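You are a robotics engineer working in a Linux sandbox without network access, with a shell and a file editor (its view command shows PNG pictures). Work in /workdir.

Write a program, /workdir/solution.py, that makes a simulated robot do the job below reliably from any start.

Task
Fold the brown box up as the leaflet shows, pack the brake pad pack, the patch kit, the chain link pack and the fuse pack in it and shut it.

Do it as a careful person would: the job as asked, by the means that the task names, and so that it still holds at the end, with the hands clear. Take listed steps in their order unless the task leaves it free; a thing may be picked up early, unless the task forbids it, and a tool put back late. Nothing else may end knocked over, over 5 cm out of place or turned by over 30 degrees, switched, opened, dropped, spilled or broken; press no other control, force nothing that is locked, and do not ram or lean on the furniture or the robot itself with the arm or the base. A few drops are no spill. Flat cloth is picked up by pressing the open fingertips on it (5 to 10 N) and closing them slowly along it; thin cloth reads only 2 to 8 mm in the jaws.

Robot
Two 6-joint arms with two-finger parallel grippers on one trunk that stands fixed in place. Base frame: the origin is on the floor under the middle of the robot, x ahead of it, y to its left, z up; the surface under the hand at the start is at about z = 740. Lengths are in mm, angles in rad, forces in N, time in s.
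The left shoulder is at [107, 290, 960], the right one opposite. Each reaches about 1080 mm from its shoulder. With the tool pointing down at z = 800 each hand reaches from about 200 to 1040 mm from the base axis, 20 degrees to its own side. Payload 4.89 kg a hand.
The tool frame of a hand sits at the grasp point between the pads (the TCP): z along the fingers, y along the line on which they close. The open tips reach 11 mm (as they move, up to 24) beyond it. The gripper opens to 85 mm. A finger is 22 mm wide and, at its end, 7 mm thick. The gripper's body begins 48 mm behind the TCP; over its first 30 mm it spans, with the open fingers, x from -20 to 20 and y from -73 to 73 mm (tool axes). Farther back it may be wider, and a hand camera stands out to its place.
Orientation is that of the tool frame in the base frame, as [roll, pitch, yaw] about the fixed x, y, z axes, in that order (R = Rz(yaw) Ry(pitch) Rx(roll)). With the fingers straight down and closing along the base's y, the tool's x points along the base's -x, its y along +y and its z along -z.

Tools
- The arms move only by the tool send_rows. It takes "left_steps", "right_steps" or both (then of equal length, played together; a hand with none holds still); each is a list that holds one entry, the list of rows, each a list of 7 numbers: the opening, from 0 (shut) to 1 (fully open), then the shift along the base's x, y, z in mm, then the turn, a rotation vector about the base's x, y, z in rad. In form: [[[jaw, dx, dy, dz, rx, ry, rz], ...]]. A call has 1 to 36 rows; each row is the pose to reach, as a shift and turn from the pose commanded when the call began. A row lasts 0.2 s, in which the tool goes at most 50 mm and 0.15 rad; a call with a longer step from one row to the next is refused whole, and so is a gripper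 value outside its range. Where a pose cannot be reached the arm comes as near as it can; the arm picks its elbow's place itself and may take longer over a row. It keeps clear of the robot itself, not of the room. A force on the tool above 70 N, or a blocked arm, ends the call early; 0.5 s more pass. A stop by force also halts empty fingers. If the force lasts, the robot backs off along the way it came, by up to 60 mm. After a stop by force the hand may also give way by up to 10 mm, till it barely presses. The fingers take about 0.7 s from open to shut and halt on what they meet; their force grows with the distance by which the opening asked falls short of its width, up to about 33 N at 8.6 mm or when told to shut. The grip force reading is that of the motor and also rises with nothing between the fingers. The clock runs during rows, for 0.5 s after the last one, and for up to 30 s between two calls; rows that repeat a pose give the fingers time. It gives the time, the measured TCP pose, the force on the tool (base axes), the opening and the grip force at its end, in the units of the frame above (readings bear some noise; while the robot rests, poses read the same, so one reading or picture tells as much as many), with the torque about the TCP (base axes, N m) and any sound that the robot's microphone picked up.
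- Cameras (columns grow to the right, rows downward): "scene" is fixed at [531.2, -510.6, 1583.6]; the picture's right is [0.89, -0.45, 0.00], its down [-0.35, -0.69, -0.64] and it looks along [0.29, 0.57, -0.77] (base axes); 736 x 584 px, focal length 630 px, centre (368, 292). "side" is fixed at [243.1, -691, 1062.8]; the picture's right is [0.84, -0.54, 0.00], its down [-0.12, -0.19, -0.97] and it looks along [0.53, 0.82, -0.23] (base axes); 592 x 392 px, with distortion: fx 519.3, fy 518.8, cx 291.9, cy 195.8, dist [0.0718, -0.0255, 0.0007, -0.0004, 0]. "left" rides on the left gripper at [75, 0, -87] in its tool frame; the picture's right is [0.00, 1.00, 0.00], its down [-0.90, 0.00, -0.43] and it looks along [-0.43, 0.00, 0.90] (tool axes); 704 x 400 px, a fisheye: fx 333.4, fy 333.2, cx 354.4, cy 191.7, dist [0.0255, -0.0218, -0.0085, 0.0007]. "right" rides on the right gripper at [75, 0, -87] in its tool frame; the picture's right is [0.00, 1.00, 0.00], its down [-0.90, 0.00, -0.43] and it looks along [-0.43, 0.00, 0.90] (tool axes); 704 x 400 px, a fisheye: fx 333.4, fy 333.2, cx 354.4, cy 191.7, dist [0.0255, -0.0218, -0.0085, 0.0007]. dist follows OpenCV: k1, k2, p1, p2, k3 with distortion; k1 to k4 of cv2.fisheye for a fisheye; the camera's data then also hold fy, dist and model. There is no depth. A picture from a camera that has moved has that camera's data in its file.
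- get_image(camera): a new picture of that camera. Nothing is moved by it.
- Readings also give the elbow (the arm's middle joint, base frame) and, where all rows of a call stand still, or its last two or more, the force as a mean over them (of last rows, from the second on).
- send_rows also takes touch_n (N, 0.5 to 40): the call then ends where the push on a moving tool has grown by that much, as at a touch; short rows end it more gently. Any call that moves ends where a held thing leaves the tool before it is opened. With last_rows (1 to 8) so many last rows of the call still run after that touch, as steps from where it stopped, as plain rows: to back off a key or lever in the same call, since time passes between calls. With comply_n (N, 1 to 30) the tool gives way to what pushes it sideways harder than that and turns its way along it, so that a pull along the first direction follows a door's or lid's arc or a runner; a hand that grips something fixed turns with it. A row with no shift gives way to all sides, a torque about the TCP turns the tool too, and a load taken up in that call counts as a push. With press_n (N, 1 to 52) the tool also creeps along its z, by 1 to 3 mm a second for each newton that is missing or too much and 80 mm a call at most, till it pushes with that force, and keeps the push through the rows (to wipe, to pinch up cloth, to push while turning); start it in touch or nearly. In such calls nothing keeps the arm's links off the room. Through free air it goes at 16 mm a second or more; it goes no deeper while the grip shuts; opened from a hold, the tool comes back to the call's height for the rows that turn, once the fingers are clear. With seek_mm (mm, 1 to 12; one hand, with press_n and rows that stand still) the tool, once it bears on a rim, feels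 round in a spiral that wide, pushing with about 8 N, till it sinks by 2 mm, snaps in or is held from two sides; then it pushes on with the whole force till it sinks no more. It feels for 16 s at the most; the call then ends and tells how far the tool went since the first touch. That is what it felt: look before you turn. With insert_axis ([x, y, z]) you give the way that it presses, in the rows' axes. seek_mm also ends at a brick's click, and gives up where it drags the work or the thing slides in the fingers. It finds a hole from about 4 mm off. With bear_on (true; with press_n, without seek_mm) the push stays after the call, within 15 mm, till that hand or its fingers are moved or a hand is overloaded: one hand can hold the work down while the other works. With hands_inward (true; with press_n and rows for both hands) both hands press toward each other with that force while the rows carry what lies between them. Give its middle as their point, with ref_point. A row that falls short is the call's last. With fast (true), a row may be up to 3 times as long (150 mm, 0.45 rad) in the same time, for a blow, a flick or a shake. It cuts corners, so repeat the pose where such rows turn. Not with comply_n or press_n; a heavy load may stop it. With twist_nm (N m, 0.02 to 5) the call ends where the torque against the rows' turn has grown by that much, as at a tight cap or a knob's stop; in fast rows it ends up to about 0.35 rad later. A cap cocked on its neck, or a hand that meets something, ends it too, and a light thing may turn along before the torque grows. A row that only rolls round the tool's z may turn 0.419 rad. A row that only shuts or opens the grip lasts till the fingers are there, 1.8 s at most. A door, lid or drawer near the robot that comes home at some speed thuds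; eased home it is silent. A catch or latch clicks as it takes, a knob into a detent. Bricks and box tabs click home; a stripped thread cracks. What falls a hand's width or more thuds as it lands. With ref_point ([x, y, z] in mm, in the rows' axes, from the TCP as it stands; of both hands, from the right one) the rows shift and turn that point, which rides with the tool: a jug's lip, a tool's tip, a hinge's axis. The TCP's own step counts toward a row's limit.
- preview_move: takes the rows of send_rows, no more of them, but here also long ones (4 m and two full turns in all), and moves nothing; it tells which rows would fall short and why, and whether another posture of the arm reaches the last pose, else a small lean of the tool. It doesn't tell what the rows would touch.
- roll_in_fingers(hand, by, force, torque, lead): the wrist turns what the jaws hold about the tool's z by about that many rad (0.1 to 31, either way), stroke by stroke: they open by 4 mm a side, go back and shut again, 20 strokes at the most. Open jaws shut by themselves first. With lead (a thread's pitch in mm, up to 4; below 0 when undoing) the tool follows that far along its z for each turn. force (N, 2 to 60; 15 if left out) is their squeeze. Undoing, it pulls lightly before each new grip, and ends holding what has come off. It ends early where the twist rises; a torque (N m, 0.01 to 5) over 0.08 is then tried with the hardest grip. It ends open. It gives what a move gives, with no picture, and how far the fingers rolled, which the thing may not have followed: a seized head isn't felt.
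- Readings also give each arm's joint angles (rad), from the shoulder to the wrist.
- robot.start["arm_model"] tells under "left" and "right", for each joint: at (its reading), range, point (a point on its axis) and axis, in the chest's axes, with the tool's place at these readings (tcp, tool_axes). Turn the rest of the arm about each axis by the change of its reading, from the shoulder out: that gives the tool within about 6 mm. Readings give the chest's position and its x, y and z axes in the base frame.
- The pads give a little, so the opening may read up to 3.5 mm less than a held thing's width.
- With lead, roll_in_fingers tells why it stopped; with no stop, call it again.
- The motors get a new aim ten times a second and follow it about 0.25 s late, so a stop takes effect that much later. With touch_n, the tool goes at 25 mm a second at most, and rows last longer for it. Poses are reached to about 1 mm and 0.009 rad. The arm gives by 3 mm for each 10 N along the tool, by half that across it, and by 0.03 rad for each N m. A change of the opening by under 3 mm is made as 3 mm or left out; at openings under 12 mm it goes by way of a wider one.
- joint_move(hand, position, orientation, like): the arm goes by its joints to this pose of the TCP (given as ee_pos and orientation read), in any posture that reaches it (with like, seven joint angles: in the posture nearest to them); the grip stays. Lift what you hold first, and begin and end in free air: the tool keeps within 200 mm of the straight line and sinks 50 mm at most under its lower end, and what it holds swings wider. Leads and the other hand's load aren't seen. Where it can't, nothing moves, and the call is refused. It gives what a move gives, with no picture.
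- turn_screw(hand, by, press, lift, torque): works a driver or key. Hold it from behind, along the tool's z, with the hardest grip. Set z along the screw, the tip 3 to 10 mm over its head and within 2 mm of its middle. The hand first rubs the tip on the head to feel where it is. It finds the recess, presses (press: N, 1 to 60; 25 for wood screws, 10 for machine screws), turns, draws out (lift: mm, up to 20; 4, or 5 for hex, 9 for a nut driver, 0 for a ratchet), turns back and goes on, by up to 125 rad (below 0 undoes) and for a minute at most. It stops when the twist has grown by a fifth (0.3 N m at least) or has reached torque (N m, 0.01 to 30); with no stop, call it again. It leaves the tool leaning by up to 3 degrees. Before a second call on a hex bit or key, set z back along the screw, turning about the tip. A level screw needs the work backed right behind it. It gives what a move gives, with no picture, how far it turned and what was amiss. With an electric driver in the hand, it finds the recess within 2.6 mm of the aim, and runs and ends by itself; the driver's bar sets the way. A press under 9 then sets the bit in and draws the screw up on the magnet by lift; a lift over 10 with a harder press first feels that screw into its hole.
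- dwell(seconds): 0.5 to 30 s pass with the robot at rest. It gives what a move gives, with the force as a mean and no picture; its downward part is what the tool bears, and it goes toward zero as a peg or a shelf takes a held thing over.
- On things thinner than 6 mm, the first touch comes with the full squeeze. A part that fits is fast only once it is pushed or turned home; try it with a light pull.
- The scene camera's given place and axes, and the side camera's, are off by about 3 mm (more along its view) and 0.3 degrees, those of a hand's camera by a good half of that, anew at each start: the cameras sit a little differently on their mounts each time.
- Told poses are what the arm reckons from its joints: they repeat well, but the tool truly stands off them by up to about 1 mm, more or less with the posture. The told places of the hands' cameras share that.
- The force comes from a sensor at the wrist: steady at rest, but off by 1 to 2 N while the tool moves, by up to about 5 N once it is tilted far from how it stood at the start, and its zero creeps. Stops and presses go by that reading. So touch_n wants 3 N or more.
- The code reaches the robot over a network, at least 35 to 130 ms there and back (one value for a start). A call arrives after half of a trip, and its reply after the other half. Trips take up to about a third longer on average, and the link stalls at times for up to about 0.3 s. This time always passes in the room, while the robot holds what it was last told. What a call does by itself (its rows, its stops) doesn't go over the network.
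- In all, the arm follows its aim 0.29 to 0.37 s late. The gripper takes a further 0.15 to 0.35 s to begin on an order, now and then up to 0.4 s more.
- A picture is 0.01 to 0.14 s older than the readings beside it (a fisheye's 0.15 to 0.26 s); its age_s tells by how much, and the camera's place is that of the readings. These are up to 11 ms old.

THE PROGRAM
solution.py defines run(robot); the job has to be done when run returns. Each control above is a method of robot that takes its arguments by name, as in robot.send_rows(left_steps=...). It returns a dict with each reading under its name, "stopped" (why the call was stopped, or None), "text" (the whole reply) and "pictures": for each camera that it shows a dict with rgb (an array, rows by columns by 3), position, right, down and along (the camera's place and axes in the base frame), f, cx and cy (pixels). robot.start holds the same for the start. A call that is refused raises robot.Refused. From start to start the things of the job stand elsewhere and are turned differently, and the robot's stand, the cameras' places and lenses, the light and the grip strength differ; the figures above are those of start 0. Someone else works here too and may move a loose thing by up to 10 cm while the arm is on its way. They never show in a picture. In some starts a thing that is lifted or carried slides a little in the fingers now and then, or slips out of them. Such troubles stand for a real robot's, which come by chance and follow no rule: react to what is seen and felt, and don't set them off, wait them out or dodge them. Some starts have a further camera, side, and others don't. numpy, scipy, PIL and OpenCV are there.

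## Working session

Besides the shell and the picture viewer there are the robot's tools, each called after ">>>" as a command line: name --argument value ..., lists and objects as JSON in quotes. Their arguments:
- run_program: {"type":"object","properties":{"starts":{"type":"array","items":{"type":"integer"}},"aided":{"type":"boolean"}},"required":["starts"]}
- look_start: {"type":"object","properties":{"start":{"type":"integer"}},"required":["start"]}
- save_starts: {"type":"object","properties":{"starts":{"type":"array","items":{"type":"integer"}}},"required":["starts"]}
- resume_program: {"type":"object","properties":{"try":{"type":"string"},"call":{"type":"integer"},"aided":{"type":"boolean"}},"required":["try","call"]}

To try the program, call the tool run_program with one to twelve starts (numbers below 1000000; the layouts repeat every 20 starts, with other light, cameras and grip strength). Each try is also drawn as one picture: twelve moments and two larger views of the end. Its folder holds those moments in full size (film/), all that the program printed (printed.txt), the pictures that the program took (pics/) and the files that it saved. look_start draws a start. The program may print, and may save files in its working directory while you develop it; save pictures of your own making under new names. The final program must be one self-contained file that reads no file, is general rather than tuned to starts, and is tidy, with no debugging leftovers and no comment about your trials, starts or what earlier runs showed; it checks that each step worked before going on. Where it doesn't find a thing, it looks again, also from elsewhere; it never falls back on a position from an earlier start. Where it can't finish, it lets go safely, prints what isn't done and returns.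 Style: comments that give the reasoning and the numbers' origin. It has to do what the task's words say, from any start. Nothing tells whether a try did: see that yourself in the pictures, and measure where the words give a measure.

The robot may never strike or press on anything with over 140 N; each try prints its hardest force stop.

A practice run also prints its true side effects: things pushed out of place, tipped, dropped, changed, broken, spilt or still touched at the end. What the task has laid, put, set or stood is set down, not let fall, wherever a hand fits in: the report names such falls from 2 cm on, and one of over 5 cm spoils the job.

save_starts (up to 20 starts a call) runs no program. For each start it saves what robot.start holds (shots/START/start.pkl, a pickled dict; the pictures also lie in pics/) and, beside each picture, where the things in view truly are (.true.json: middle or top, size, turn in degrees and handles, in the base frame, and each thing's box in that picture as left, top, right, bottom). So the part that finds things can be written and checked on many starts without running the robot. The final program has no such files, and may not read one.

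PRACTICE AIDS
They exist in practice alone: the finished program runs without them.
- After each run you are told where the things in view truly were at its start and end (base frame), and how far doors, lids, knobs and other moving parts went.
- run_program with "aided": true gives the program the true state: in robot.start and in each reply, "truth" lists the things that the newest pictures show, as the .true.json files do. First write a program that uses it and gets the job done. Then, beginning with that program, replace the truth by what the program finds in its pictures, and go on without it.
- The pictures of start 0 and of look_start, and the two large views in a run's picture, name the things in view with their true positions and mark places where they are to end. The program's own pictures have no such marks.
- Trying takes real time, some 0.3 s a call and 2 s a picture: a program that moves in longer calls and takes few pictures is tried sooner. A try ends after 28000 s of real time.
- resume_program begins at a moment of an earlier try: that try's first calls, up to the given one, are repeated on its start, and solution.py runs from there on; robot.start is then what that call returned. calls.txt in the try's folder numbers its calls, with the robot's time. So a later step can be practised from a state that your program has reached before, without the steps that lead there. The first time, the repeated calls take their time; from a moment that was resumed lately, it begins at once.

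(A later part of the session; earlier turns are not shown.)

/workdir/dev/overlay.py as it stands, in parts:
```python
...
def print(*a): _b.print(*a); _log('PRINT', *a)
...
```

>>> run_program --starts '[110,111,112,113,114,115,116,117,118,119]'

```text
start 110: the program ran to its end; ended at 883 s after 361 calls; force stops 0; side effects: none; picture: runs/043_start110/film.png
truly, at the start (base frame, mm): brown box middle [509.0, 112.0, 741.0], turned 173.0 degrees; brake pad pack middle [646.0, 541.0, 750.0], turned 66.0 degrees; brown box inside top [508.0, 110.0, 743.0], turned 173.0 degrees; patch kit middle [546.0, 561.0, 750.0], turned -87.0 degrees; chain link pack middle [536.0, 370.0, 749.0], turned -28.0 degrees; fuse pack middle [710.0, 368.0, 749.0], turned -66.0 degrees; brown box right side middle [388.0, 126.0, 741.0], turned to 0.0 degrees (shut 90.0, open 0.0); brown box back wall middle [495.0, 1.0, 741.0], turned to -0.0 degrees (shut 90.0, open 0.0); brown box right back ear middle [375.0, 16.0, 741.0], turned to 0.0 degrees (shut 90.0, open 0.0); brown box front wall middle [522.0, 222.0, 741.0], turned to -0.0 degrees (shut 90.0, open 0.0); brown box left side middle [629.0, 97.0, 741.0], turned to 0.0 degrees (shut 90.0, open 0.0); brown box right front ear middle [402.0, 237.0, 741.0], turned to -0.0 degrees (shut 90.0, open 0.0); brown box wall top middle [525.0, 250.0, 741.0], turned to -0.0 degrees (shut 90.0, open 0.0); brown box left back ear middle [616.0, -13.0, 741.0], turned to 0.0 degrees (shut 90.0, open 0.0); brown box lid middle [483.0, -104.0, 741.0], turned to 0.0 degrees (shut 90.0, open 0.0); brown box inner wall middle [528.0, 277.0, 741.0], turned to -0.0 degrees (shut 90.0, open 0.0)
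truly, at the end (base frame, mm): brown box middle [480.0, 139.0, 741.0], turned 178.0 degrees; brake pad pack middle [442.0, 109.0, 753.0], turned -2.0 degrees; brown box inside top [480.0, 137.0, 743.0], turned 178.0 degrees; patch kit middle [519.0, 174.0, 753.0], turned -2.0 degrees; chain link pack middle [442.0, 176.0, 752.0], turned -2.0 degrees; fuse pack middle [517.0, 107.0, 752.0], turned -2.0 degrees; brown box wall top middle [483.0, 222.0, 790.0], turned to 92.9 degrees (shut 90.0, open 0.0); brown box right front ear middle [416.0, 225.0, 766.0], turned to 89.6 degrees (shut 90.0, open 0.0); brown box front wall middle [483.0, 226.0, 766.0], turned to 89.4 degrees (shut 90.0, open 0.0); brown box lid flap middle [483.0, 214.0, 768.0], turned to 86.4 degrees (shut 90.0, open 0.0); brown box inner wall middle [483.0, 219.0, 766.0], turned to 86.2 degrees (shut 90.0, open 0.0); brown box lid middle [480.0, 132.0, 789.0], turned to 93.3 degrees (shut 90.0, open 0.0); brown box left front ear middle [551.0, 220.0, 766.0], turned to 89.6 degrees (shut 90.0, open 0.0); brown box right lid wing middle [389.0, 138.0, 770.0], turned to 90.9 degrees (shut 90.0, open 0.0); brown box right side middle [384.0, 142.0, 766.0], turned to 89.6 degrees (shut 90.0, open 0.0); brown box back wall middle [478.0, 51.0, 766.0], turned to 87.5 degrees (shut 90.0, open 0.0)
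truly, parts that move: brown box right side turns from 90 (shut) to 0 (open) degrees: 0 at the start, 0 to 150.4 on the way, 89.6 at the end; brown box back wall turns from 90 (shut) to 0 (open) degrees: -0 at the start, -1.8 to 90.5 on the way, 87.5 at the end; brown box right back ear turns from 90 (shut) to 0 (open) degrees: 0 at the start, -43.3 to 151.3 on the way, 89.4 at the end; brown box front wall turns from 90 (shut) to 0 (open) degrees: -0 at the start, -0.2 to 90.9 on the way, 89.4 at the end; brown box left side turns from 90 (shut) to 0 (open) degrees: 0 at the start, 0 to 151.5 on the way, 89.6 at the end; brown box right front ear turns from 90 (shut) to 0 (open) degrees: -0 at the start, -43.3 to 152.8 on the way, 89.6 at the end; brown box wall top turns from 90 (shut) to 0 (open) degrees: -0 at the start, -0.3 to 95 on the way, 92.9 at the end; brown box left back ear turns from 90 (shut) to 0 (open) degrees: 0 at the start, -47.2 to 152.6 on the way, 89.4 at the end
pack the patch kit: the patch kit has been moved
The box is folded, packed and shut.

start 111: the program ran to its end; ended at 868 s after 322 calls; force stops 0; side effects: none; picture: runs/043_start111/film.png
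truly, at the start (base frame, mm): brown box middle [707.0, 91.0, 741.0], turned 169.0 degrees; brake pad pack middle [604.0, 331.0, 750.0], turned 23.0 degrees; brown box inside top [706.0, 89.0, 743.0], turned 169.0 degrees; patch kit middle [725.0, 444.0, 750.0], turned -148.0 degrees; chain link pack middle [881.0, 292.0, 749.0], turned 160.0 degrees; fuse pack middle [864.0, 432.0, 749.0], turned 27.0 degrees; brown box right back ear middle [567.0, 4.0, 741.0], turned to 0.0 degrees (shut 90.0, open 0.0); brown box right lid wing middle [557.0, -105.0, 741.0], turned to 0.0 degrees (shut 90.0, open 0.0); brown box back wall middle [686.0, -19.0, 741.0], turned to -0.0 degrees (shut 90.0, open 0.0); brown box lid middle [666.0, -123.0, 741.0], turned to 0.0 degrees (shut 90.0, open 0.0); brown box right front ear middle [609.0, 224.0, 741.0], turned to -0.0 degrees (shut 90.0, open 0.0); brown box right side middle [588.0, 113.0, 741.0], turned to 0.0 degrees (shut 90.0, open 0.0); brown box inner wall middle [738.0, 254.0, 741.0], turned to -0.0 degrees (shut 90.0, open 0.0); brown box wall top middle [733.0, 228.0, 741.0], turned to -0.0 degrees (shut 90.0, open 0.0); brown box lid flap middle [647.0, -222.0, 741.0], turned to 0.0 degrees (shut 90.0, open 0.0); brown box front wall middle [727.0, 200.0, 741.0], turned to -0.0 degrees (shut 90.0, open 0.0)
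truly, at the end (base frame, mm): brown box middle [708.0, 102.0, 741.0], turned 173.0 degrees; brake pad pack middle [666.0, 78.0, 753.0], turned -7.0 degrees; brown box inside top [707.0, 101.0, 743.0], turned 173.0 degrees; patch kit middle [750.0, 135.0, 753.0], turned 173.0 degrees; chain link pack middle [674.0, 145.0, 752.0], turned 173.0 degrees; fuse pack middle [740.0, 69.0, 752.0], turned -7.0 degrees; brown box wall top middle [718.0, 185.0, 791.0], turned to 89.7 degrees (shut 90.0, open 0.0); brown box right front ear middle [651.0, 194.0, 766.0], turned to 89.6 degrees (shut 90.0, open 0.0); brown box front wall middle [719.0, 188.0, 766.0], turned to 89.4 degrees (shut 90.0, open 0.0); brown box lid flap middle [717.0, 177.0, 769.0], turned to 86.7 degrees (shut 90.0, open 0.0); brown box inner wall middle [718.0, 181.0, 766.0], turned to 89.5 degrees (shut 90.0, open 0.0); brown box lid middle [707.0, 95.0, 790.0], turned to 93.0 degrees (shut 90.0, open 0.0); brown box left front ear middle [785.0, 176.0, 766.0], turned to 89.6 degrees (shut 90.0, open 0.0); brown box right lid wing middle [616.0, 110.0, 771.0], turned to 90.7 degrees (shut 90.0, open 0.0); brown box right side middle [612.0, 115.0, 766.0], turned to 89.3 degrees (shut 90.0, open 0.0); brown box back wall middle [696.0, 15.0, 766.0], turned to 87.6 degrees (shut 90.0, open 0.0)
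truly, parts that move: brown box right back ear turns from 90 (shut) to 0 (open) degrees: 0 at the start, -39.2 to 152.2 on the way, 89.4 at the end; brown box right lid wing turns from 90 (shut) to 0 (open) degrees: 0 at the start, 0 to 154.6 on the way, 90.7 at the end; brown box back wall turns from 90 (shut) to 0 (open) degrees: -0 at the start, -1.7 to 90.5 on the way, 87.6 at the end; brown box lid turns from 90 (shut) to 0 (open) degrees: 0 at the start, -0.5 to 93 on the way, 93 at the end; brown box right front ear turns from 90 (shut) to 0 (open) degrees: -0 at the start, -39.2 to 152 on the way, 89.6 at the end; brown box right side turns from 90 (shut) to 0 (open) degrees: 0 at the start, 0 to 149.4 on the way, 89.3 at the end; brown box inner wall turns from 90 (shut) to 0 (open) degrees: -0 at the start, -0 to 135.1 on the way, 89.5 at the end; brown box wall top turns from 90 (shut) to 0 (open) degrees: -0 at the start, -0 to 91.2 on the way, 89.7 at the end
raise the lid: the right hand fell short
The box is folded, packed and shut.

start 112: the program ran to its end; ended at 889 s after 347 calls; force stops 0; side effects: none; picture: runs/043_start112/film.png
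truly, at the start (base frame, mm): brown box middle [724.0, 109.0, 741.0], turned 168.0 degrees; brake pad pack middle [497.0, 430.0, 750.0], turned -164.0 degrees; brown box inside top [724.0, 107.0, 743.0], turned 168.0 degrees; patch kit middle [645.0, 384.0, 750.0], turned 173.0 degrees; chain link pack middle [633.0, 473.0, 749.0], turned 7.0 degrees; fuse pack middle [862.0, 346.0, 749.0], turned 166.0 degrees; brown box right back ear middle [582.0, 26.0, 741.0], turned to 0.0 degrees (shut 90.0, open 0.0); brown box right side middle [605.0, 134.0, 741.0], turned to 0.0 degrees (shut 90.0, open 0.0); brown box right lid wing middle [569.0, -83.0, 741.0], turned to 0.0 degrees (shut 90.0, open 0.0); brown box back wall middle [700.0, 0.0, 741.0], turned to -0.0 degrees (shut 90.0, open 0.0); brown box lid middle [678.0, -103.0, 741.0], turned to 0.0 degrees (shut 90.0, open 0.0); brown box right front ear middle [629.0, 244.0, 741.0], turned to -0.0 degrees (shut 90.0, open 0.0); brown box lid flap middle [657.0, -203.0, 741.0], turned to 0.0 degrees (shut 90.0, open 0.0); brown box front wall middle [747.0, 218.0, 741.0], turned to -0.0 degrees (shut 90.0, open 0.0); brown box left back ear middle [819.0, -25.0, 741.0], turned to 0.0 degrees (shut 90.0, open 0.0); brown box left lid wing middle [786.0, -130.0, 741.0], turned to 0.0 degrees (shut 90.0, open 0.0)
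truly, at the end (base frame, mm): brown box middle [622.0, 133.0, 741.0], turned -177.0 degrees; brake pad pack middle [584.0, 101.0, 753.0], turned -177.0 degrees; brown box inside top [622.0, 131.0, 743.0], turned -177.0 degrees; patch kit middle [657.0, 171.0, 753.0], turned -177.0 degrees; chain link pack middle [582.0, 168.0, 752.0], turned -177.0 degrees; fuse pack middle [662.0, 104.0, 752.0], turned -178.0 degrees; brown box wall top middle [618.0, 216.0, 791.0], turned to 89.2 degrees (shut 90.0, open 0.0); brown box right front ear middle [551.0, 213.0, 766.0], turned to 89.6 degrees (shut 90.0, open 0.0); brown box front wall middle [618.0, 220.0, 766.0], turned to 89.4 degrees (shut 90.0, open 0.0); brown box inner wall middle [618.0, 213.0, 767.0], turned to 89.9 degrees (shut 90.0, open 0.0); brown box lid flap middle [619.0, 208.0, 767.0], turned to 86.0 degrees (shut 90.0, open 0.0); brown box lid middle [623.0, 126.0, 789.0], turned to 93.7 degrees (shut 90.0, open 0.0); brown box left front ear middle [686.0, 220.0, 766.0], turned to 89.6 degrees (shut 90.0, open 0.0); brown box right lid wing middle [531.0, 124.0, 770.0], turned to 91.4 degrees (shut 90.0, open 0.0); brown box right side middle [526.0, 128.0, 766.0], turned to 89.4 degrees (shut 90.0, open 0.0); brown box back wall middle [627.0, 45.0, 766.0], turned to 87.5 degrees (shut 90.0, open 0.0)
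truly, parts that move: brown box right back ear turns from 90 (shut) to 0 (open) degrees: 0 at the start, -48.6 to 152 on the way, 89.4 at the end; brown box right side turns from 90 (shut) to 0 (open) degrees: 0 at the start, 0 to 151.8 on the way, 89.4 at the end; brown box right lid wing turns from 90 (shut) to 0 (open) degrees: 0 at the start, 0 to 156.8 on the way, 91.4 at the end; brown box back wall turns from 90 (shut) to 0 (open) degrees: -0 at the start, -1.6 to 90.5 on the way, 87.5 at the end; brown box lid turns from 90 (shut) to 0 (open) degrees: 0 at the start, -0.4 to 93.7 on the way, 93.7 at the end; brown box right front ear turns from 90 (shut) to 0 (open) degrees: -0 at the start, -48.6 to 152.7 on the way, 89.6 at the end; brown box lid flap turns from 90 (shut) to 0 (open) degrees: 0 at the start, 0 to 107.2 on the way, 86 at the end; brown box front wall turns from 90 (shut) to 0 (open) degrees: -0 at the start, -0.2 to 90.7 on the way, 89.4 at the end
The box is folded, packed and shut.

start 113: the program ran to its end; ended at 851 s after 322 calls; force stops 0; side effects: none; picture: runs/043_start113/film.png
truly, at the start (base frame, mm): brown box middle [708.0, 9.0, 741.0], turned -167.0 degrees; brake pad pack middle [882.0, 452.0, 750.0], turned -125.0 degrees; brown box inside top [709.0, 7.0, 743.0], turned -167.0 degrees; patch kit middle [644.0, 388.0, 750.0], turned 120.0 degrees; chain link pack middle [832.0, 255.0, 749.0], turned 155.0 degrees; fuse pack middle [872.0, 352.0, 749.0], turned 10.0 degrees; brown box right back ear middle [616.0, -127.0, 741.0], turned to 0.0 degrees (shut 90.0, open 0.0); brown box right side middle [591.0, -19.0, 741.0], turned to 0.0 degrees (shut 90.0, open 0.0); brown box back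 wall middle [734.0, -100.0, 741.0], turned to -0.0 degrees (shut 90.0, open 0.0); brown box right lid wing middle [651.0, -232.0, 741.0], turned to 0.0 degrees (shut 90.0, open 0.0); brown box lid middle [759.0, -203.0, 741.0], turned to 0.0 degrees (shut 90.0, open 0.0); brown box right front ear middle [565.0, 90.0, 741.0], turned to -0.0 degrees (shut 90.0, open 0.0); brown box front wall middle [683.0, 117.0, 741.0], turned to -0.0 degrees (shut 90.0, open 0.0); brown box left back ear middle [852.0, -71.0, 741.0], turned to 0.0 degrees (shut 90.0, open 0.0); brown box wall top middle [676.0, 144.0, 741.0], turned to -0.0 degrees (shut 90.0, open 0.0); brown box left side middle [826.0, 37.0, 741.0], turned to 0.0 degrees (shut 90.0, open 0.0)
truly, at the end (base frame, mm): brown box middle [683.0, -4.0, 741.0], turned -172.0 degrees; brake pad pack middle [649.0, -40.0, 753.0], turned 8.0 degrees; brown box inside top [683.0, -6.0, 743.0], turned -172.0 degrees; patch kit middle [715.0, 37.0, 753.0], turned -172.0 degrees; chain link pack middle [640.0, 27.0, 752.0], turned -172.0 degrees; fuse pack middle [725.0, -29.0, 752.0], turned 8.0 degrees; brown box wall top middle [671.0, 79.0, 790.0], turned to 92.7 degrees (shut 90.0, open 0.0); brown box right front ear middle [605.0, 69.0, 766.0], turned to 89.6 degrees (shut 90.0, open 0.0); brown box front wall middle [671.0, 82.0, 766.0], turned to 89.4 degrees (shut 90.0, open 0.0); brown box lid flap middle [673.0, 71.0, 768.0], turned to 86.2 degrees (shut 90.0, open 0.0); brown box inner wall middle [672.0, 75.0, 766.0], turned to 86.5 degrees (shut 90.0, open 0.0); brown box lid middle [684.0, -11.0, 789.0], turned to 93.5 degrees (shut 90.0, open 0.0); brown box left front ear middle [738.0, 88.0, 766.0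], turned to 89.6 degrees (shut 90.0, open 0.0); brown box right lid wing middle [593.0, -21.0, 770.0], turned to 91.3 degrees (shut 90.0, open 0.0); brown box right side middle [587.0, -17.0, 766.0], turned to 89.6 degrees (shut 90.0, open 0.0); brown box back wall middle [695.0, -91.0, 766.0], turned to 87.5 degrees (shut 90.0, open 0.0)
truly, parts that move: brown box right back ear turns from 90 (shut) to 0 (open) degrees: 0 at the start, -41.9 to 153.1 on the way, 89.4 at the end; brown box right side turns from 90 (shut) to 0 (open) degrees: 0 at the start, 0 to 150.1 on the way, 89.6 at the end; brown box back wall turns from 90 (shut) to 0 (open) degrees: -0 at the start, -1.2 to 90.5 on the way, 87.5 at the end; brown box right lid wing turns from 90 (shut) to 0 (open) degrees: 0 at the start, 0 to 156.3 on the way, 91.3 at the end; brown box lid turns from 90 (shut) to 0 (open) degrees: 0 at the start, -0.4 to 93.5 on the way, 93.5 at the end; brown box right front ear turns from 90 (shut) to 0 (open) degrees: -0 at the start, -42 to 151.9 on the way, 89.6 at the end; brown box front wall turns from 90 (shut) to 0 (open) degrees: -0 at the start, -0.2 to 90.6 on the way, 89.4 at the end; brown box left back ear turns from 90 (shut) to 0 (open) degrees: 0 at the start, -35.4 to 152.7 on the way, 89.4 at the end
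The box is folded, packed and shut.

start 114: the program ran to its end; ended at 941 s after 371 calls; force stops 0; side effects: none; picture: runs/043_start114/film.png
truly, at the start (base frame, mm): brown box middle [586.0, 60.0, 741.0], turned -152.0 degrees; brake pad pack middle [664.0, 297.0, 750.0], turned 52.0 degrees; brown box inside top [587.0, 59.0, 743.0], turned -152.0 degrees; patch kit middle [579.0, 386.0, 750.0], turned 7.0 degrees; chain link pack middle [685.0, 429.0, 749.0], turned -162.0 degrees; fuse pack middle [835.0, 205.0, 749.0], turned -54.0 degrees; brown box right back ear middle [533.0, -95.0, 741.0], turned to 0.0 degrees (shut 90.0, open 0.0); brown box back wall middle [639.0, -38.0, 741.0], turned to -0.0 degrees (shut 90.0, open 0.0); brown box right side middle [480.0, 3.0, 741.0], turned to 0.0 degrees (shut 90.0, open 0.0); brown box right lid wing middle [593.0, -186.0, 741.0], turned to 0.0 degrees (shut 90.0, open 0.0); brown box lid middle [690.0, -131.0, 741.0], turned to 0.0 degrees (shut 90.0, open 0.0); brown box left back ear middle [745.0, 20.0, 741.0], turned to 0.0 degrees (shut 90.0, open 0.0); brown box right front ear middle [426.0, 102.0, 741.0], turned to -0.0 degrees (shut 90.0, open 0.0); brown box inner wall middle [507.0, 207.0, 741.0], turned to -0.0 degrees (shut 90.0, open 0.0); brown box front wall middle [533.0, 158.0, 741.0], turned to -0.0 degrees (shut 90.0, open 0.0); brown box left side middle [693.0, 118.0, 741.0], turned to 0.0 degrees (shut 90.0, open 0.0)
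truly, at the end (base frame, mm): brown box middle [571.0, 4.0, 741.0], turned -177.0 degrees; brake pad pack middle [535.0, -29.0, 753.0], turned 4.0 degrees; brown box inside top [571.0, 2.0, 743.0], turned -177.0 degrees; patch kit middle [609.0, 42.0, 753.0], turned -177.0 degrees; chain link pack middle [533.0, 38.0, 752.0], turned 4.0 degrees; fuse pack middle [613.0, -24.0, 752.0], turned 3.0 degrees; brown box wall top middle [566.0, 87.0, 790.0], turned to 92.0 degrees (shut 90.0, open 0.0); brown box right front ear middle [499.0, 83.0, 766.0], turned to 89.6 degrees (shut 90.0, open 0.0); brown box front wall middle [566.0, 91.0, 766.0], turned to 89.4 degrees (shut 90.0, open 0.0); brown box lid flap middle [567.0, 79.0, 768.0], turned to 86.4 degrees (shut 90.0, open 0.0); brown box inner wall middle [567.0, 83.0, 766.0], turned to 87.2 degrees (shut 90.0, open 0.0); brown box lid middle [572.0, -3.0, 789.0], turned to 93.3 degrees (shut 90.0, open 0.0); brown box left front ear middle [634.0, 91.0, 766.0], turned to 89.6 degrees (shut 90.0, open 0.0); brown box right lid wing middle [480.0, -6.0, 770.0], turned to 91.6 degrees (shut 90.0, open 0.0); brown box right side middle [475.0, -2.0, 766.0], turned to 89.7 degrees (shut 90.0, open 0.0); brown box back wall middle [576.0, -84.0, 766.0], turned to 87.5 degrees (shut 90.0, open 0.0)
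truly, parts that move: brown box right back ear turns from 90 (shut) to 0 (open) degrees: 0 at the start, -47.7 to 153.5 on the way, 89.4 at the end; brown box back wall turns from 90 (shut) to 0 (open) degrees: -0 at the start, -1.6 to 90.5 on the way, 87.5 at the end; brown box right side turns from 90 (shut) to 0 (open) degrees: 0 at the start, 0 to 151.6 on the way, 89.7 at the end; brown box right lid wing turns from 90 (shut) to 0 (open) degrees: 0 at the start, 0 to 156.2 on the way, 91.6 at the end; brown box lid turns from 90 (shut) to 0 (open) degrees: 0 at the start, -0.4 to 93.3 on the way, 93.3 at the end; brown box left back ear turns from 90 (shut) to 0 (open) degrees: 0 at the start, -46.7 to 151.4 on the way, 89.4 at the end; brown box right front ear turns from 90 (shut) to 0 (open) degrees: -0 at the start, -47.7 to 151.4 on the way, 89.6 at the end; brown box inner wall turns from 90 (shut) to 0 (open) degrees: -0 at the start, -0 to 136.6 on the way, 87.2 at the end
pack the patch kit: the patch kit has been moved
The box is folded, packed and shut.

start 115: the program ran to its end; ended at 881 s after 344 calls; force stops 0; side effects: none; picture: runs/043_start115/film.png
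truly, at the start (base frame, mm): brown box middle [672.0, 13.0, 741.0], turned 180.0 degrees; brake pad pack middle [756.0, 452.0, 750.0], turned 90.0 degrees; brown box inside top [672.0, 11.0, 743.0], turned 180.0 degrees; patch kit middle [567.0, 288.0, 750.0], turned 100.0 degrees; chain link pack middle [874.0, 301.0, 749.0], turned 110.0 degrees; fuse pack middle [681.0, 366.0, 749.0], turned -150.0 degrees; brown box right back ear middle [550.0, -97.0, 741.0], turned to 0.0 degrees (shut 90.0, open 0.0); brown box right lid wing middle [559.0, -207.0, 741.0], turned to 0.0 degrees (shut 90.0, open 0.0); brown box back wall middle [671.0, -99.0, 741.0], turned to -0.0 degrees (shut 90.0, open 0.0); brown box right side middle [550.0, 13.0, 741.0], turned to 0.0 degrees (shut 90.0, open 0.0); brown box lid middle [670.0, -205.0, 741.0], turned to 0.0 degrees (shut 90.0, open 0.0); brown box lid flap middle [670.0, -306.0, 741.0], turned to 0.0 degrees (shut 90.0, open 0.0); brown box right front ear middle [551.0, 126.0, 741.0], turned to -0.0 degrees (shut 90.0, open 0.0); brown box left back ear middle [792.0, -99.0, 741.0], turned to 0.0 degrees (shut 90.0, open 0.0); brown box left lid wing middle [781.0, -209.0, 741.0], turned to 0.0 degrees (shut 90.0, open 0.0); brown box inner wall middle [673.0, 179.0, 741.0], turned to -0.0 degrees (shut 90.0, open 0.0)
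truly, at the end (base frame, mm): brown box middle [631.0, 22.0, 741.0], turned -177.0 degrees; brake pad pack middle [593.0, -11.0, 753.0], turned -177.0 degrees; brown box inside top [631.0, 20.0, 743.0], turned -177.0 degrees; patch kit middle [667.0, 60.0, 753.0], turned -177.0 degrees; chain link pack middle [590.0, 56.0, 752.0], turned -177.0 degrees; fuse pack middle [671.0, -8.0, 752.0], turned -177.0 degrees; brown box wall top middle [628.0, 105.0, 790.0], turned to 91.4 degrees (shut 90.0, open 0.0); brown box lid flap middle [628.0, 97.0, 771.0], turned to 87.3 degrees (shut 90.0, open 0.0); brown box right front ear middle [560.0, 102.0, 766.0], turned to 89.6 degrees (shut 90.0, open 0.0); brown box front wall middle [627.0, 109.0, 766.0], turned to 89.4 degrees (shut 90.0, open 0.0); brown box inner wall middle [628.0, 102.0, 766.0], turned to 87.8 degrees (shut 90.0, open 0.0); brown box lid middle [632.0, 15.0, 791.0], turned to 92.3 degrees (shut 90.0, open 0.0); brown box left front ear middle [695.0, 108.0, 766.0], turned to 89.6 degrees (shut 90.0, open 0.0); brown box right lid wing middle [540.0, 14.0, 772.0], turned to 90.3 degrees (shut 90.0, open 0.0); brown box right side middle [535.0, 18.0, 766.0], turned to 89.4 degrees (shut 90.0, open 0.0); brown box back wall middle [635.0, -66.0, 766.0], turned to 87.4 degrees (shut 90.0, open 0.0)
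truly, parts that move: brown box right back ear turns from 90 (shut) to 0 (open) degrees: 0 at the start, -37.1 to 152.6 on the way, 89.4 at the end; brown box right lid wing turns from 90 (shut) to 0 (open) degrees: 0 at the start, 0 to 154.9 on the way, 90.3 at the end; brown box back wall turns from 90 (shut) to 0 (open) degrees: -0 at the start, -1.5 to 90.5 on the way, 87.4 at the end; brown box right side turns from 90 (shut) to 0 (open) degrees: 0 at the start, 0 to 148.9 on the way, 89.4 at the end; brown box lid turns from 90 (shut) to 0 (open) degrees: 0 at the start, -0.3 to 92.3 on the way, 92.3 at the end; brown box lid flap turns from 90 (shut) to 0 (open) degrees: 0 at the start, 0 to 107.8 on the way, 87.3 at the end; brown box right front ear turns from 90 (shut) to 0 (open) degrees: -0 at the start, -37.1 to 152.6 on the way, 89.6 at the end; brown box left back ear turns from 90 (shut) to 0 (open) degrees: 0 at the start, -40.1 to 152.4 on the way, 89.4 at the end
latch the inner wall: the inner wall has jammed between the fingers
The box is folded, packed and shut.

start 116: the program ran to its end; ended at 853 s after 322 calls; force stops 0; side effects: none; picture: runs/043_start116/film.png
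truly, at the start (base frame, mm): brown box middle [499.0, 146.0, 741.0], turned -177.0 degrees; brake pad pack middle [451.0, 459.0, 750.0], turned 62.0 degrees; brown box inside top [499.0, 144.0, 743.0], turned -177.0 degrees; patch kit middle [699.0, 340.0, 750.0], turned 71.0 degrees; chain link pack middle [758.0, 544.0, 749.0], turned 118.0 degrees; fuse pack middle [552.0, 546.0, 749.0], turned 1.0 degrees; brown box back wall middle [506.0, 35.0, 741.0], turned to -0.0 degrees (shut 90.0, open 0.0); brown box right side middle [378.0, 139.0, 741.0], turned to 0.0 degrees (shut 90.0, open 0.0); brown box right back ear middle [385.0, 28.0, 741.0], turned to 0.0 degrees (shut 90.0, open 0.0); brown box left side middle [620.0, 153.0, 741.0], turned to 0.0 degrees (shut 90.0, open 0.0); brown box lid middle [512.0, -71.0, 741.0], turned to 0.0 degrees (shut 90.0, open 0.0); brown box left back ear middle [626.0, 42.0, 741.0], turned to 0.0 degrees (shut 90.0, open 0.0); brown box front wall middle [493.0, 257.0, 741.0], turned to -0.0 degrees (shut 90.0, open 0.0); brown box right lid wing middle [401.0, -81.0, 741.0], turned to 0.0 degrees (shut 90.0, open 0.0); brown box right front ear middle [372.0, 251.0, 741.0], turned to -0.0 degrees (shut 90.0, open 0.0); brown box wall top middle [491.0, 285.0, 741.0], turned to -0.0 degrees (shut 90.0, open 0.0)
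truly, at the end (base frame, mm): brown box middle [515.0, 152.0, 741.0], turned -176.0 degrees; brake pad pack middle [479.0, 120.0, 753.0], turned 4.0 degrees; brown box inside top [515.0, 151.0, 743.0], turned -176.0 degrees; patch kit middle [550.0, 193.0, 753.0], turned 4.0 degrees; chain link pack middle [476.0, 187.0, 752.0], turned -176.0 degrees; fuse pack middle [554.0, 125.0, 752.0], turned 4.0 degrees; brown box wall top middle [509.0, 236.0, 790.0], turned to 92.1 degrees (shut 90.0, open 0.0); brown box right front ear middle [442.0, 231.0, 766.0], turned to 89.6 degrees (shut 90.0, open 0.0); brown box front wall middle [509.0, 239.0, 766.0], turned to 89.4 degrees (shut 90.0, open 0.0); brown box inner wall middle [509.0, 232.0, 766.0], turned to 87.0 degrees (shut 90.0, open 0.0); brown box lid flap middle [509.0, 227.0, 767.0], turned to 85.9 degrees (shut 90.0, open 0.0); brown box lid middle [515.0, 145.0, 789.0], turned to 93.8 degrees (shut 90.0, open 0.0); brown box left front ear middle [576.0, 240.0, 766.0], turned to 89.6 degrees (shut 90.0, open 0.0); brown box right lid wing middle [423.0, 142.0, 769.0], turned to 91.3 degrees (shut 90.0, open 0.0); brown box right side middle [418.0, 146.0, 766.0], turned to 90.2 degrees (shut 90.0, open 0.0); brown box back wall middle [520.0, 65.0, 766.0], turned to 87.5 degrees (shut 90.0, open 0.0)
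truly, parts that move: brown box back wall turns from 90 (shut) to 0 (open) degrees: -0 at the start, -1.7 to 90.5 on the way, 87.5 at the end; brown box right side turns from 90 (shut) to 0 (open) degrees: 0 at the start, 0 to 151.1 on the way, 90.2 at the end; brown box right back ear turns from 90 (shut) to 0 (open) degrees: 0 at the start, -45.7 to 151.6 on the way, 89.4 at the end; brown box left side turns from 90 (shut) to 0 (open) degrees: 0 at the start, 0 to 152.1 on the way, 90.2 at the end; brown box lid turns from 90 (shut) to 0 (open) degrees: 0 at the start, -0.3 to 93.8 on the way, 93.8 at the end; brown box left back ear turns from 90 (shut) to 0 (open) degrees: 0 at the start, -49.2 to 151.5 on the way, 89.4 at the end; brown box front wall turns from 90 (shut) to 0 (open) degrees: -0 at the start, -0 to 90.7 on the way, 89.4 at the end; brown box right lid wing turns from 90 (shut) to 0 (open) degrees: 0 at the start, 0 to 155.8 on the way, 91.3 at the end
The box is folded, packed and shut.

start 117: the program ran to its end; ended at 872 s after 334 calls; force stops 0; side effects: none; picture: runs/043_start117/film.png
truly, at the start (base frame, mm): brown box middle [709.0, 34.0, 741.0], turned -161.0 degrees; brake pad pack middle [884.0, 374.0, 750.0], turned 38.0 degrees; brown box inside top [710.0, 32.0, 743.0], turned -161.0 degrees; patch kit middle [645.0, 424.0, 750.0], turned 78.0 degrees; chain link pack middle [765.0, 309.0, 749.0], turned 79.0 degrees; fuse pack middle [852.0, 239.0, 749.0], turned 95.0 degrees; brown box right side middle [594.0, -5.0, 741.0], turned to 0.0 degrees (shut 90.0, open 0.0); brown box right back ear middle [630.0, -110.0, 741.0], turned to 0.0 degrees (shut 90.0, open 0.0); brown box right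 front ear middle [558.0, 102.0, 741.0], turned to -0.0 degrees (shut 90.0, open 0.0); brown box right lid wing middle [675.0, -210.0, 741.0], turned to 0.0 degrees (shut 90.0, open 0.0); brown box back wall middle [745.0, -71.0, 741.0], turned to -0.0 degrees (shut 90.0, open 0.0); brown box front wall middle [673.0, 139.0, 741.0], turned to -0.0 degrees (shut 90.0, open 0.0); brown box lid middle [779.0, -172.0, 741.0], turned to 0.0 degrees (shut 90.0, open 0.0); brown box wall top middle [664.0, 166.0, 741.0], turned to -0.0 degrees (shut 90.0, open 0.0); brown box inner wall middle [656.0, 192.0, 741.0], turned to -0.0 degrees (shut 90.0, open 0.0); brown box left side middle [824.0, 73.0, 741.0], turned to 0.0 degrees (shut 90.0, open 0.0)
truly, at the end (base frame, mm): brown box middle [650.0, 13.0, 741.0], turned -170.0 degrees; brake pad pack middle [617.0, -21.0, 753.0], turned 10.0 degrees; brown box inside top [650.0, 12.0, 743.0], turned -170.0 degrees; patch kit middle [680.0, 56.0, 753.0], turned 11.0 degrees; chain link pack middle [605.0, 43.0, 752.0], turned 11.0 degrees; fuse pack middle [690.0, -10.0, 752.0], turned -170.0 degrees; brown box wall top middle [636.0, 96.0, 790.0], turned to 92.6 degrees (shut 90.0, open 0.0); brown box lid flap middle [637.0, 87.0, 771.0], turned to 87.2 degrees (shut 90.0, open 0.0); brown box right front ear middle [569.0, 84.0, 766.0], turned to 89.6 degrees (shut 90.0, open 0.0); brown box front wall middle [635.0, 99.0, 766.0], turned to 89.4 degrees (shut 90.0, open 0.0); brown box inner wall middle [636.0, 92.0, 766.0], turned to 86.5 degrees (shut 90.0, open 0.0); brown box lid middle [651.0, 6.0, 791.0], turned to 92.4 degrees (shut 90.0, open 0.0); brown box left front ear middle [702.0, 107.0, 766.0], turned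 to 89.6 degrees (shut 90.0, open 0.0); brown box right lid wing middle [560.0, -6.0, 772.0], turned to 91.1 degrees (shut 90.0, open 0.0); brown box right side middle [555.0, -3.0, 766.0], turned to 89.6 degrees (shut 90.0, open 0.0); brown box back wall middle [665.0, -73.0, 766.0], turned to 87.4 degrees (shut 90.0, open 0.0)
truly, parts that move: brown box right side turns from 90 (shut) to 0 (open) degrees: 0 at the start, 0 to 151.6 on the way, 89.6 at the end; brown box right back ear turns from 90 (shut) to 0 (open) degrees: 0 at the start, -47.7 to 154 on the way, 89.4 at the end; brown box right front ear turns from 90 (shut) to 0 (open) degrees: -0 at the start, -47.7 to 152.3 on the way, 89.6 at the end; brown box right lid wing turns from 90 (shut) to 0 (open) degrees: 0 at the start, 0 to 156 on the way, 91.1 at the end; brown box back wall turns from 90 (shut) to 0 (open) degrees: -0 at the start, -1 to 90.5 on the way, 87.4 at the end; brown box front wall turns from 90 (shut) to 0 (open) degrees: -0 at the start, -0.2 to 90.6 on the way, 89.4 at the end; brown box lid turns from 90 (shut) to 0 (open) degrees: 0 at the start, -0.3 to 92.4 on the way, 92.4 at the end; brown box wall top turns from 90 (shut) to 0 (open) degrees: -0 at the start, -0.8 to 95 on the way, 92.6 at the end
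pack the patch kit: the patch kit is not in the fingers
The box is folded, packed and shut.

start 118: the program ran to its end; ended at 811 s after 324 calls; force stops 0; side effects: none; picture: runs/043_start118/film.png
truly, at the start (base frame, mm): brown box middle [593.0, 42.0, 741.0], turned -173.0 degrees; brake pad pack middle [515.0, 318.0, 750.0], turned -161.0 degrees; brown box inside top [593.0, 41.0, 743.0], turned -173.0 degrees; patch kit middle [741.0, 426.0, 750.0], turned 168.0 degrees; chain link pack middle [602.0, 293.0, 749.0], turned 171.0 degrees; fuse pack middle [562.0, 399.0, 749.0], turned -14.0 degrees; brown box right side middle [473.0, 27.0, 741.0], turned to 0.0 degrees (shut 90.0, open 0.0); brown box right front ear middle [459.0, 139.0, 741.0], turned to -0.0 degrees (shut 90.0, open 0.0); brown box right back ear middle [487.0, -83.0, 741.0], turned to 0.0 degrees (shut 90.0, open 0.0); brown box front wall middle [579.0, 153.0, 741.0], turned to -0.0 degrees (shut 90.0, open 0.0); brown box back wall middle [607.0, -68.0, 741.0], turned to -0.0 degrees (shut 90.0, open 0.0); brown box wall top middle [575.0, 180.0, 741.0], turned to -0.0 degrees (shut 90.0, open 0.0); brown box inner wall middle [572.0, 208.0, 741.0], turned to -0.0 degrees (shut 90.0, open 0.0); brown box right lid wing middle [511.0, -190.0, 741.0], turned to 0.0 degrees (shut 90.0, open 0.0); brown box left side middle [713.0, 58.0, 741.0], turned to 0.0 degrees (shut 90.0, open 0.0); brown box lid middle [620.0, -173.0, 741.0], turned to 0.0 degrees (shut 90.0, open 0.0)
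truly, at the end (base frame, mm): brown box middle [575.0, 45.0, 741.0], turned -175.0 degrees; brake pad pack middle [541.0, 12.0, 753.0], turned -174.0 degrees; brown box inside top [576.0, 43.0, 743.0], turned -175.0 degrees; patch kit middle [611.0, 86.0, 753.0], turned 6.0 degrees; chain link pack middle [535.0, 79.0, 752.0], turned -174.0 degrees; fuse pack middle [615.0, 19.0, 752.0], turned 5.0 degrees; brown box wall top middle [568.0, 128.0, 790.0], turned to 92.8 degrees (shut 90.0, open 0.0); brown box right front ear middle [500.0, 122.0, 766.0], turned to 89.6 degrees (shut 90.0, open 0.0); brown box lid flap middle [568.0, 120.0, 770.0], turned to 86.8 degrees (shut 90.0, open 0.0); brown box front wall middle [567.0, 132.0, 766.0], turned to 89.4 degrees (shut 90.0, open 0.0); brown box inner wall middle [568.0, 124.0, 766.0], turned to 86.3 degrees (shut 90.0, open 0.0); brown box lid middle [576.0, 38.0, 790.0], turned to 92.8 degrees (shut 90.0, open 0.0); brown box left front ear middle [635.0, 134.0, 766.0], turned to 89.6 degrees (shut 90.0, open 0.0); brown box right lid wing middle [484.0, 33.0, 771.0], turned to 90.3 degrees (shut 90.0, open 0.0); brown box right side middle [479.0, 36.0, 766.0], turned to 89.6 degrees (shut 90.0, open 0.0); brown box back wall middle [584.0, -42.0, 766.0], turned to 87.4 degrees (shut 90.0, open 0.0)
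truly, parts that move: brown box right side turns from 90 (shut) to 0 (open) degrees: 0 at the start, 0 to 150.1 on the way, 89.6 at the end; brown box right front ear turns from 90 (shut) to 0 (open) degrees: -0 at the start, -41.9 to 151.6 on the way, 89.6 at the end; brown box right back ear turns from 90 (shut) to 0 (open) degrees: 0 at the start, -41.9 to 151.8 on the way, 89.4 at the end; brown box front wall turns from 90 (shut) to 0 (open) degrees: -0 at the start, -0.2 to 90.6 on the way, 89.4 at the end; brown box back wall turns from 90 (shut) to 0 (open) degrees: -0 at the start, -1.4 to 90.5 on the way, 87.4 at the end; brown box wall top turns from 90 (shut) to 0 (open) degrees: -0 at the start, -0.9 to 95 on the way, 92.8 at the end; brown box inner wall turns from 90 (shut) to 0 (open) degrees: -0 at the start, -0 to 134.4 on the way, 86.3 at the end; brown box right lid wing turns from 90 (shut) to 0 (open) degrees: 0 at the start, 0 to 154.8 on the way, 90.3 at the end
The box is folded, packed and shut.

start 119: the program ran to its end; ended at 986 s after 406 calls; force stops 0; side effects: none; picture: runs/043_start119/film.png
truly, at the start (base frame, mm): brown box middle [484.0, 29.0, 741.0], turned -144.0 degrees; brake pad pack middle [406.0, 308.0, 750.0], turned -26.0 degrees; brown box inside top [485.0, 27.0, 743.0], turned -144.0 degrees; patch kit middle [569.0, 318.0, 750.0], turned 33.0 degrees; chain link pack middle [576.0, 397.0, 749.0], turned -172.0 degrees; fuse pack middle [716.0, 310.0, 749.0], turned -85.0 degrees; brown box back wall middle [549.0, -61.0, 741.0], turned to -0.0 degrees (shut 90.0, open 0.0); brown box left side middle [582.0, 100.0, 741.0], turned to 0.0 degrees (shut 90.0, open 0.0); brown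 box left back ear middle [647.0, 10.0, 741.0], turned to 0.0 degrees (shut 90.0, open 0.0); brown box front wall middle [419.0, 119.0, 741.0], turned to -0.0 degrees (shut 90.0, open 0.0); brown box lid middle [612.0, -147.0, 741.0], turned to 0.0 degrees (shut 90.0, open 0.0); brown box left lid wing middle [703.0, -85.0, 741.0], turned to 0.0 degrees (shut 90.0, open 0.0); brown box left front ear middle [516.0, 191.0, 741.0], turned to -0.0 degrees (shut 90.0, open 0.0); brown box right side middle [386.0, -42.0, 741.0], turned to 0.0 degrees (shut 90.0, open 0.0); brown box right back ear middle [451.0, -132.0, 741.0], turned to 0.0 degrees (shut 90.0, open 0.0); brown box wall top middle [402.0, 141.0, 741.0], turned to -0.0 degrees (shut 90.0, open 0.0)
truly, at the end (base frame, mm): brown box middle [464.0, -50.0, 741.0], turned -178.0 degrees; brake pad pack middle [426.0, -80.0, 753.0], turned 3.0 degrees; brown box inside top [464.0, -51.0, 743.0], turned -178.0 degrees; patch kit middle [501.0, -10.0, 753.0], turned 2.0 degrees; chain link pack middle [425.0, -14.0, 752.0], turned -179.0 degrees; fuse pack middle [506.0, -78.0, 752.0], turned 2.0 degrees; brown box wall top middle [461.0, 34.0, 790.0], turned to 92.4 degrees (shut 90.0, open 0.0); brown box right front ear middle [394.0, 31.0, 766.0], turned to 89.6 degrees (shut 90.0, open 0.0); brown box lid flap middle [461.0, 25.0, 770.0], turned to 86.8 degrees (shut 90.0, open 0.0); brown box front wall middle [461.0, 37.0, 766.0], turned to 89.4 degrees (shut 90.0, open 0.0); brown box inner wall middle [461.0, 30.0, 766.0], turned to 86.8 degrees (shut 90.0, open 0.0); brown box lid middle [464.0, -57.0, 790.0], turned to 92.8 degrees (shut 90.0, open 0.0); brown box left front ear middle [528.0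, 36.0, 766.0], turned to 89.6 degrees (shut 90.0, open 0.0); brown box right lid wing middle [373.0, -57.0, 771.0], turned to 91.4 degrees (shut 90.0, open 0.0); brown box right side middle [367.0, -53.0, 766.0], turned to 90.1 degrees (shut 90.0, open 0.0); brown box back wall middle [467.0, -137.0, 766.0], turned to 87.4 degrees (shut 90.0, open 0.0)
truly, parts that move: brown box back wall turns from 90 (shut) to 0 (open) degrees: -0 at the start, -0.6 to 90.5 on the way, 87.4 at the end; brown box left side turns from 90 (shut) to 0 (open) degrees: 0 at the start, 0 to 151.8 on the way, 89.9 at the end; brown box left back ear turns from 90 (shut) to 0 (open) degrees: 0 at the start, -48 to 152 on the way, 89.4 at the end; brown box front wall turns from 90 (shut) to 0 (open) degrees: -0 at the start, -0.2 to 90.6 on the way, 89.4 at the end; brown box lid turns from 90 (shut) to 0 (open) degrees: 0 at the start, -0.4 to 92.8 on the way, 92.8 at the end; brown box left lid wing turns from 90 (shut) to 0 (open) degrees: 0 at the start, 0 to 158.7 on the way, 92.6 at the end; brown box left front ear turns from 90 (shut) to 0 (open) degrees: -0 at the start, -48.1 to 152.1 on the way, 89.6 at the end; brown box right side turns from 90 (shut) to 0 (open) degrees: 0 at the start, 0 to 152.2 on the way, 90.1 at the end
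fold the near wing: the near wing stands at 2 degrees
pack the brake pad pack: the brake pad pack has been moved
pack the chain link pack: the chain link pack is not in the fingers
The box is folded, packed and shut.
```

View /workdir/runs/043_start119/film.png

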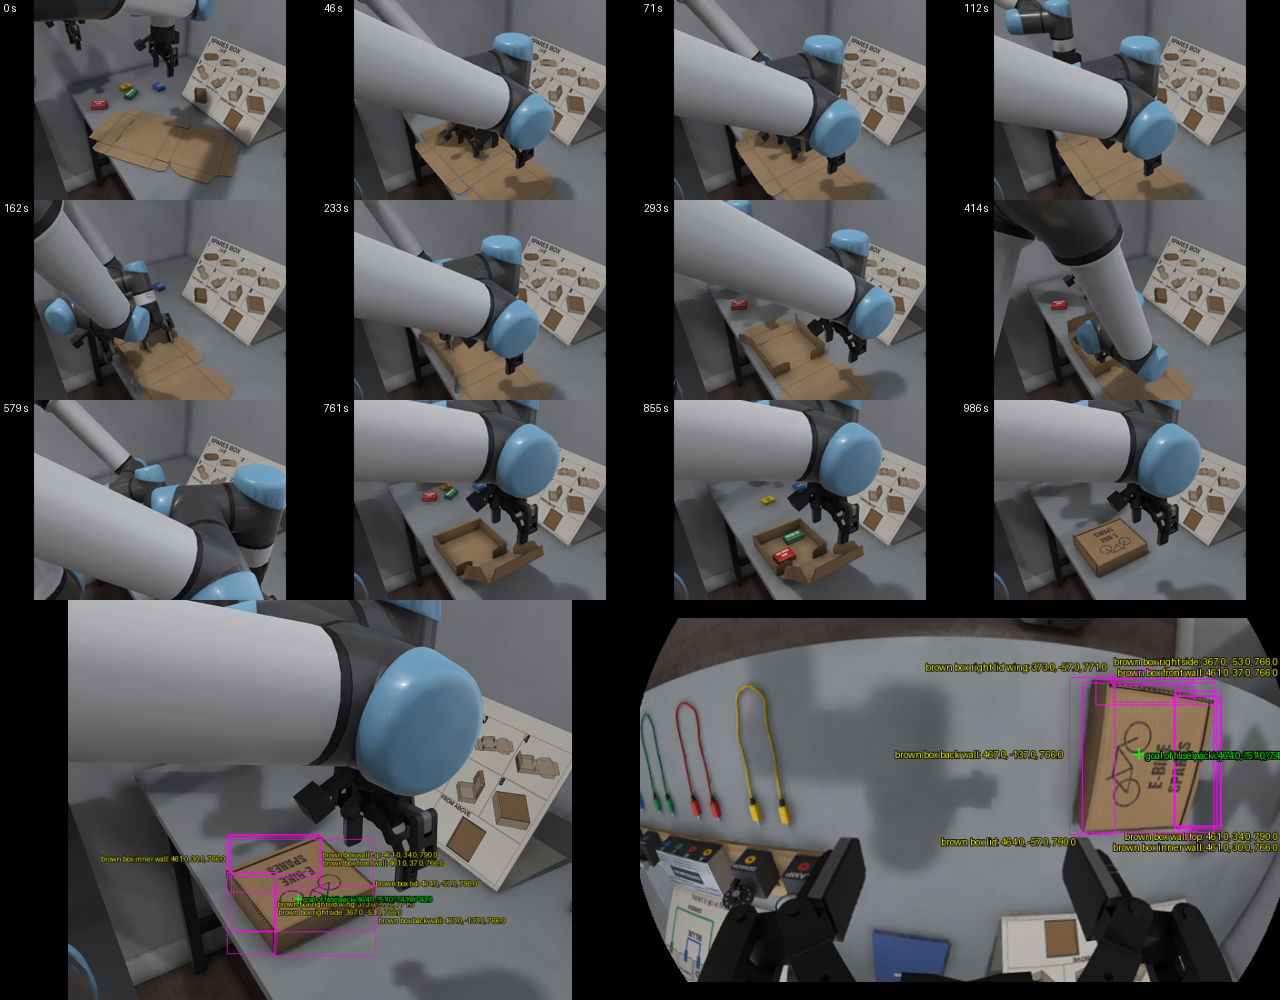

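```bash
cd /workdir && for s in 110 111 112 113 114 115 116 117 118 119; do echo "== $s"; cat runs/043_start$s/printed.txt; done; ls runs/043_start119 runs/043_start119/film; cmp runs/043_start119/solution.py solution.py && echo same
```

```text
== 110
pack the patch kit: the patch kit has been moved
The box is folded, packed and shut.
== 111
raise the lid: the right hand fell short
The box is folded, packed and shut.
== 112
The box is folded, packed and shut.
== 113
The box is folded, packed and shut.
== 114
pack the patch kit: the patch kit has been moved
The box is folded, packed and shut.
== 115
latch the inner wall: the inner wall has jammed between the fingers
The box is folded, packed and shut.
== 116
The box is folded, packed and shut.
== 117
pack the patch kit: the patch kit is not in the fingers
The box is folded, packed and shut.
== 118
The box is folded, packed and shut.
== 119
fold the near wing: the near wing stands at 2 degrees
pack the brake pad pack: the brake pad pack has been moved
pack the chain link pack: the chain link pack is not in the fingers
The box is folded, packed and shut.
runs/043_start119:
calls.txt
film
film.png
pics
printed.txt
solution.py

runs/043_start119/film:
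00_0s.png
01_46s.png
02_71s.png
03_112s.png
04_162s.png
05_233s.png
06_293s.png
07_414s.png
08_579s.png
09_761s.png
10_855s.png
11_986s.png
same
```

```bash
cd /workdir && python3 - <<'E'
import glob
from PIL import Image, ImageDraw
runs=[f'runs/041_start{s}' for s in range(100,110)]+[f'runs/043_start{s}' for s in range(110,120)]
W,H=400,317
for name,idx in (('ends',-1),):
    M=Image.new('RGB',(W*5,H*4))
    for i,r in enumerate(runs):
        f=sorted(glob.glob(r+'/film/*.png'))[idx]
        im=Image.open(f).convert('RGB')
        im=im.resize((W,H))
        ImageDraw.Draw(im).text((4,4),r[-3:],fill=(255,255,0))
        M.paste(im,((i%5)*W,(i//5)*H))
    M.save(f'/tmp/{name}20.png')
print(Image.open(f).size)
E
```

```text
(640, 400)
```

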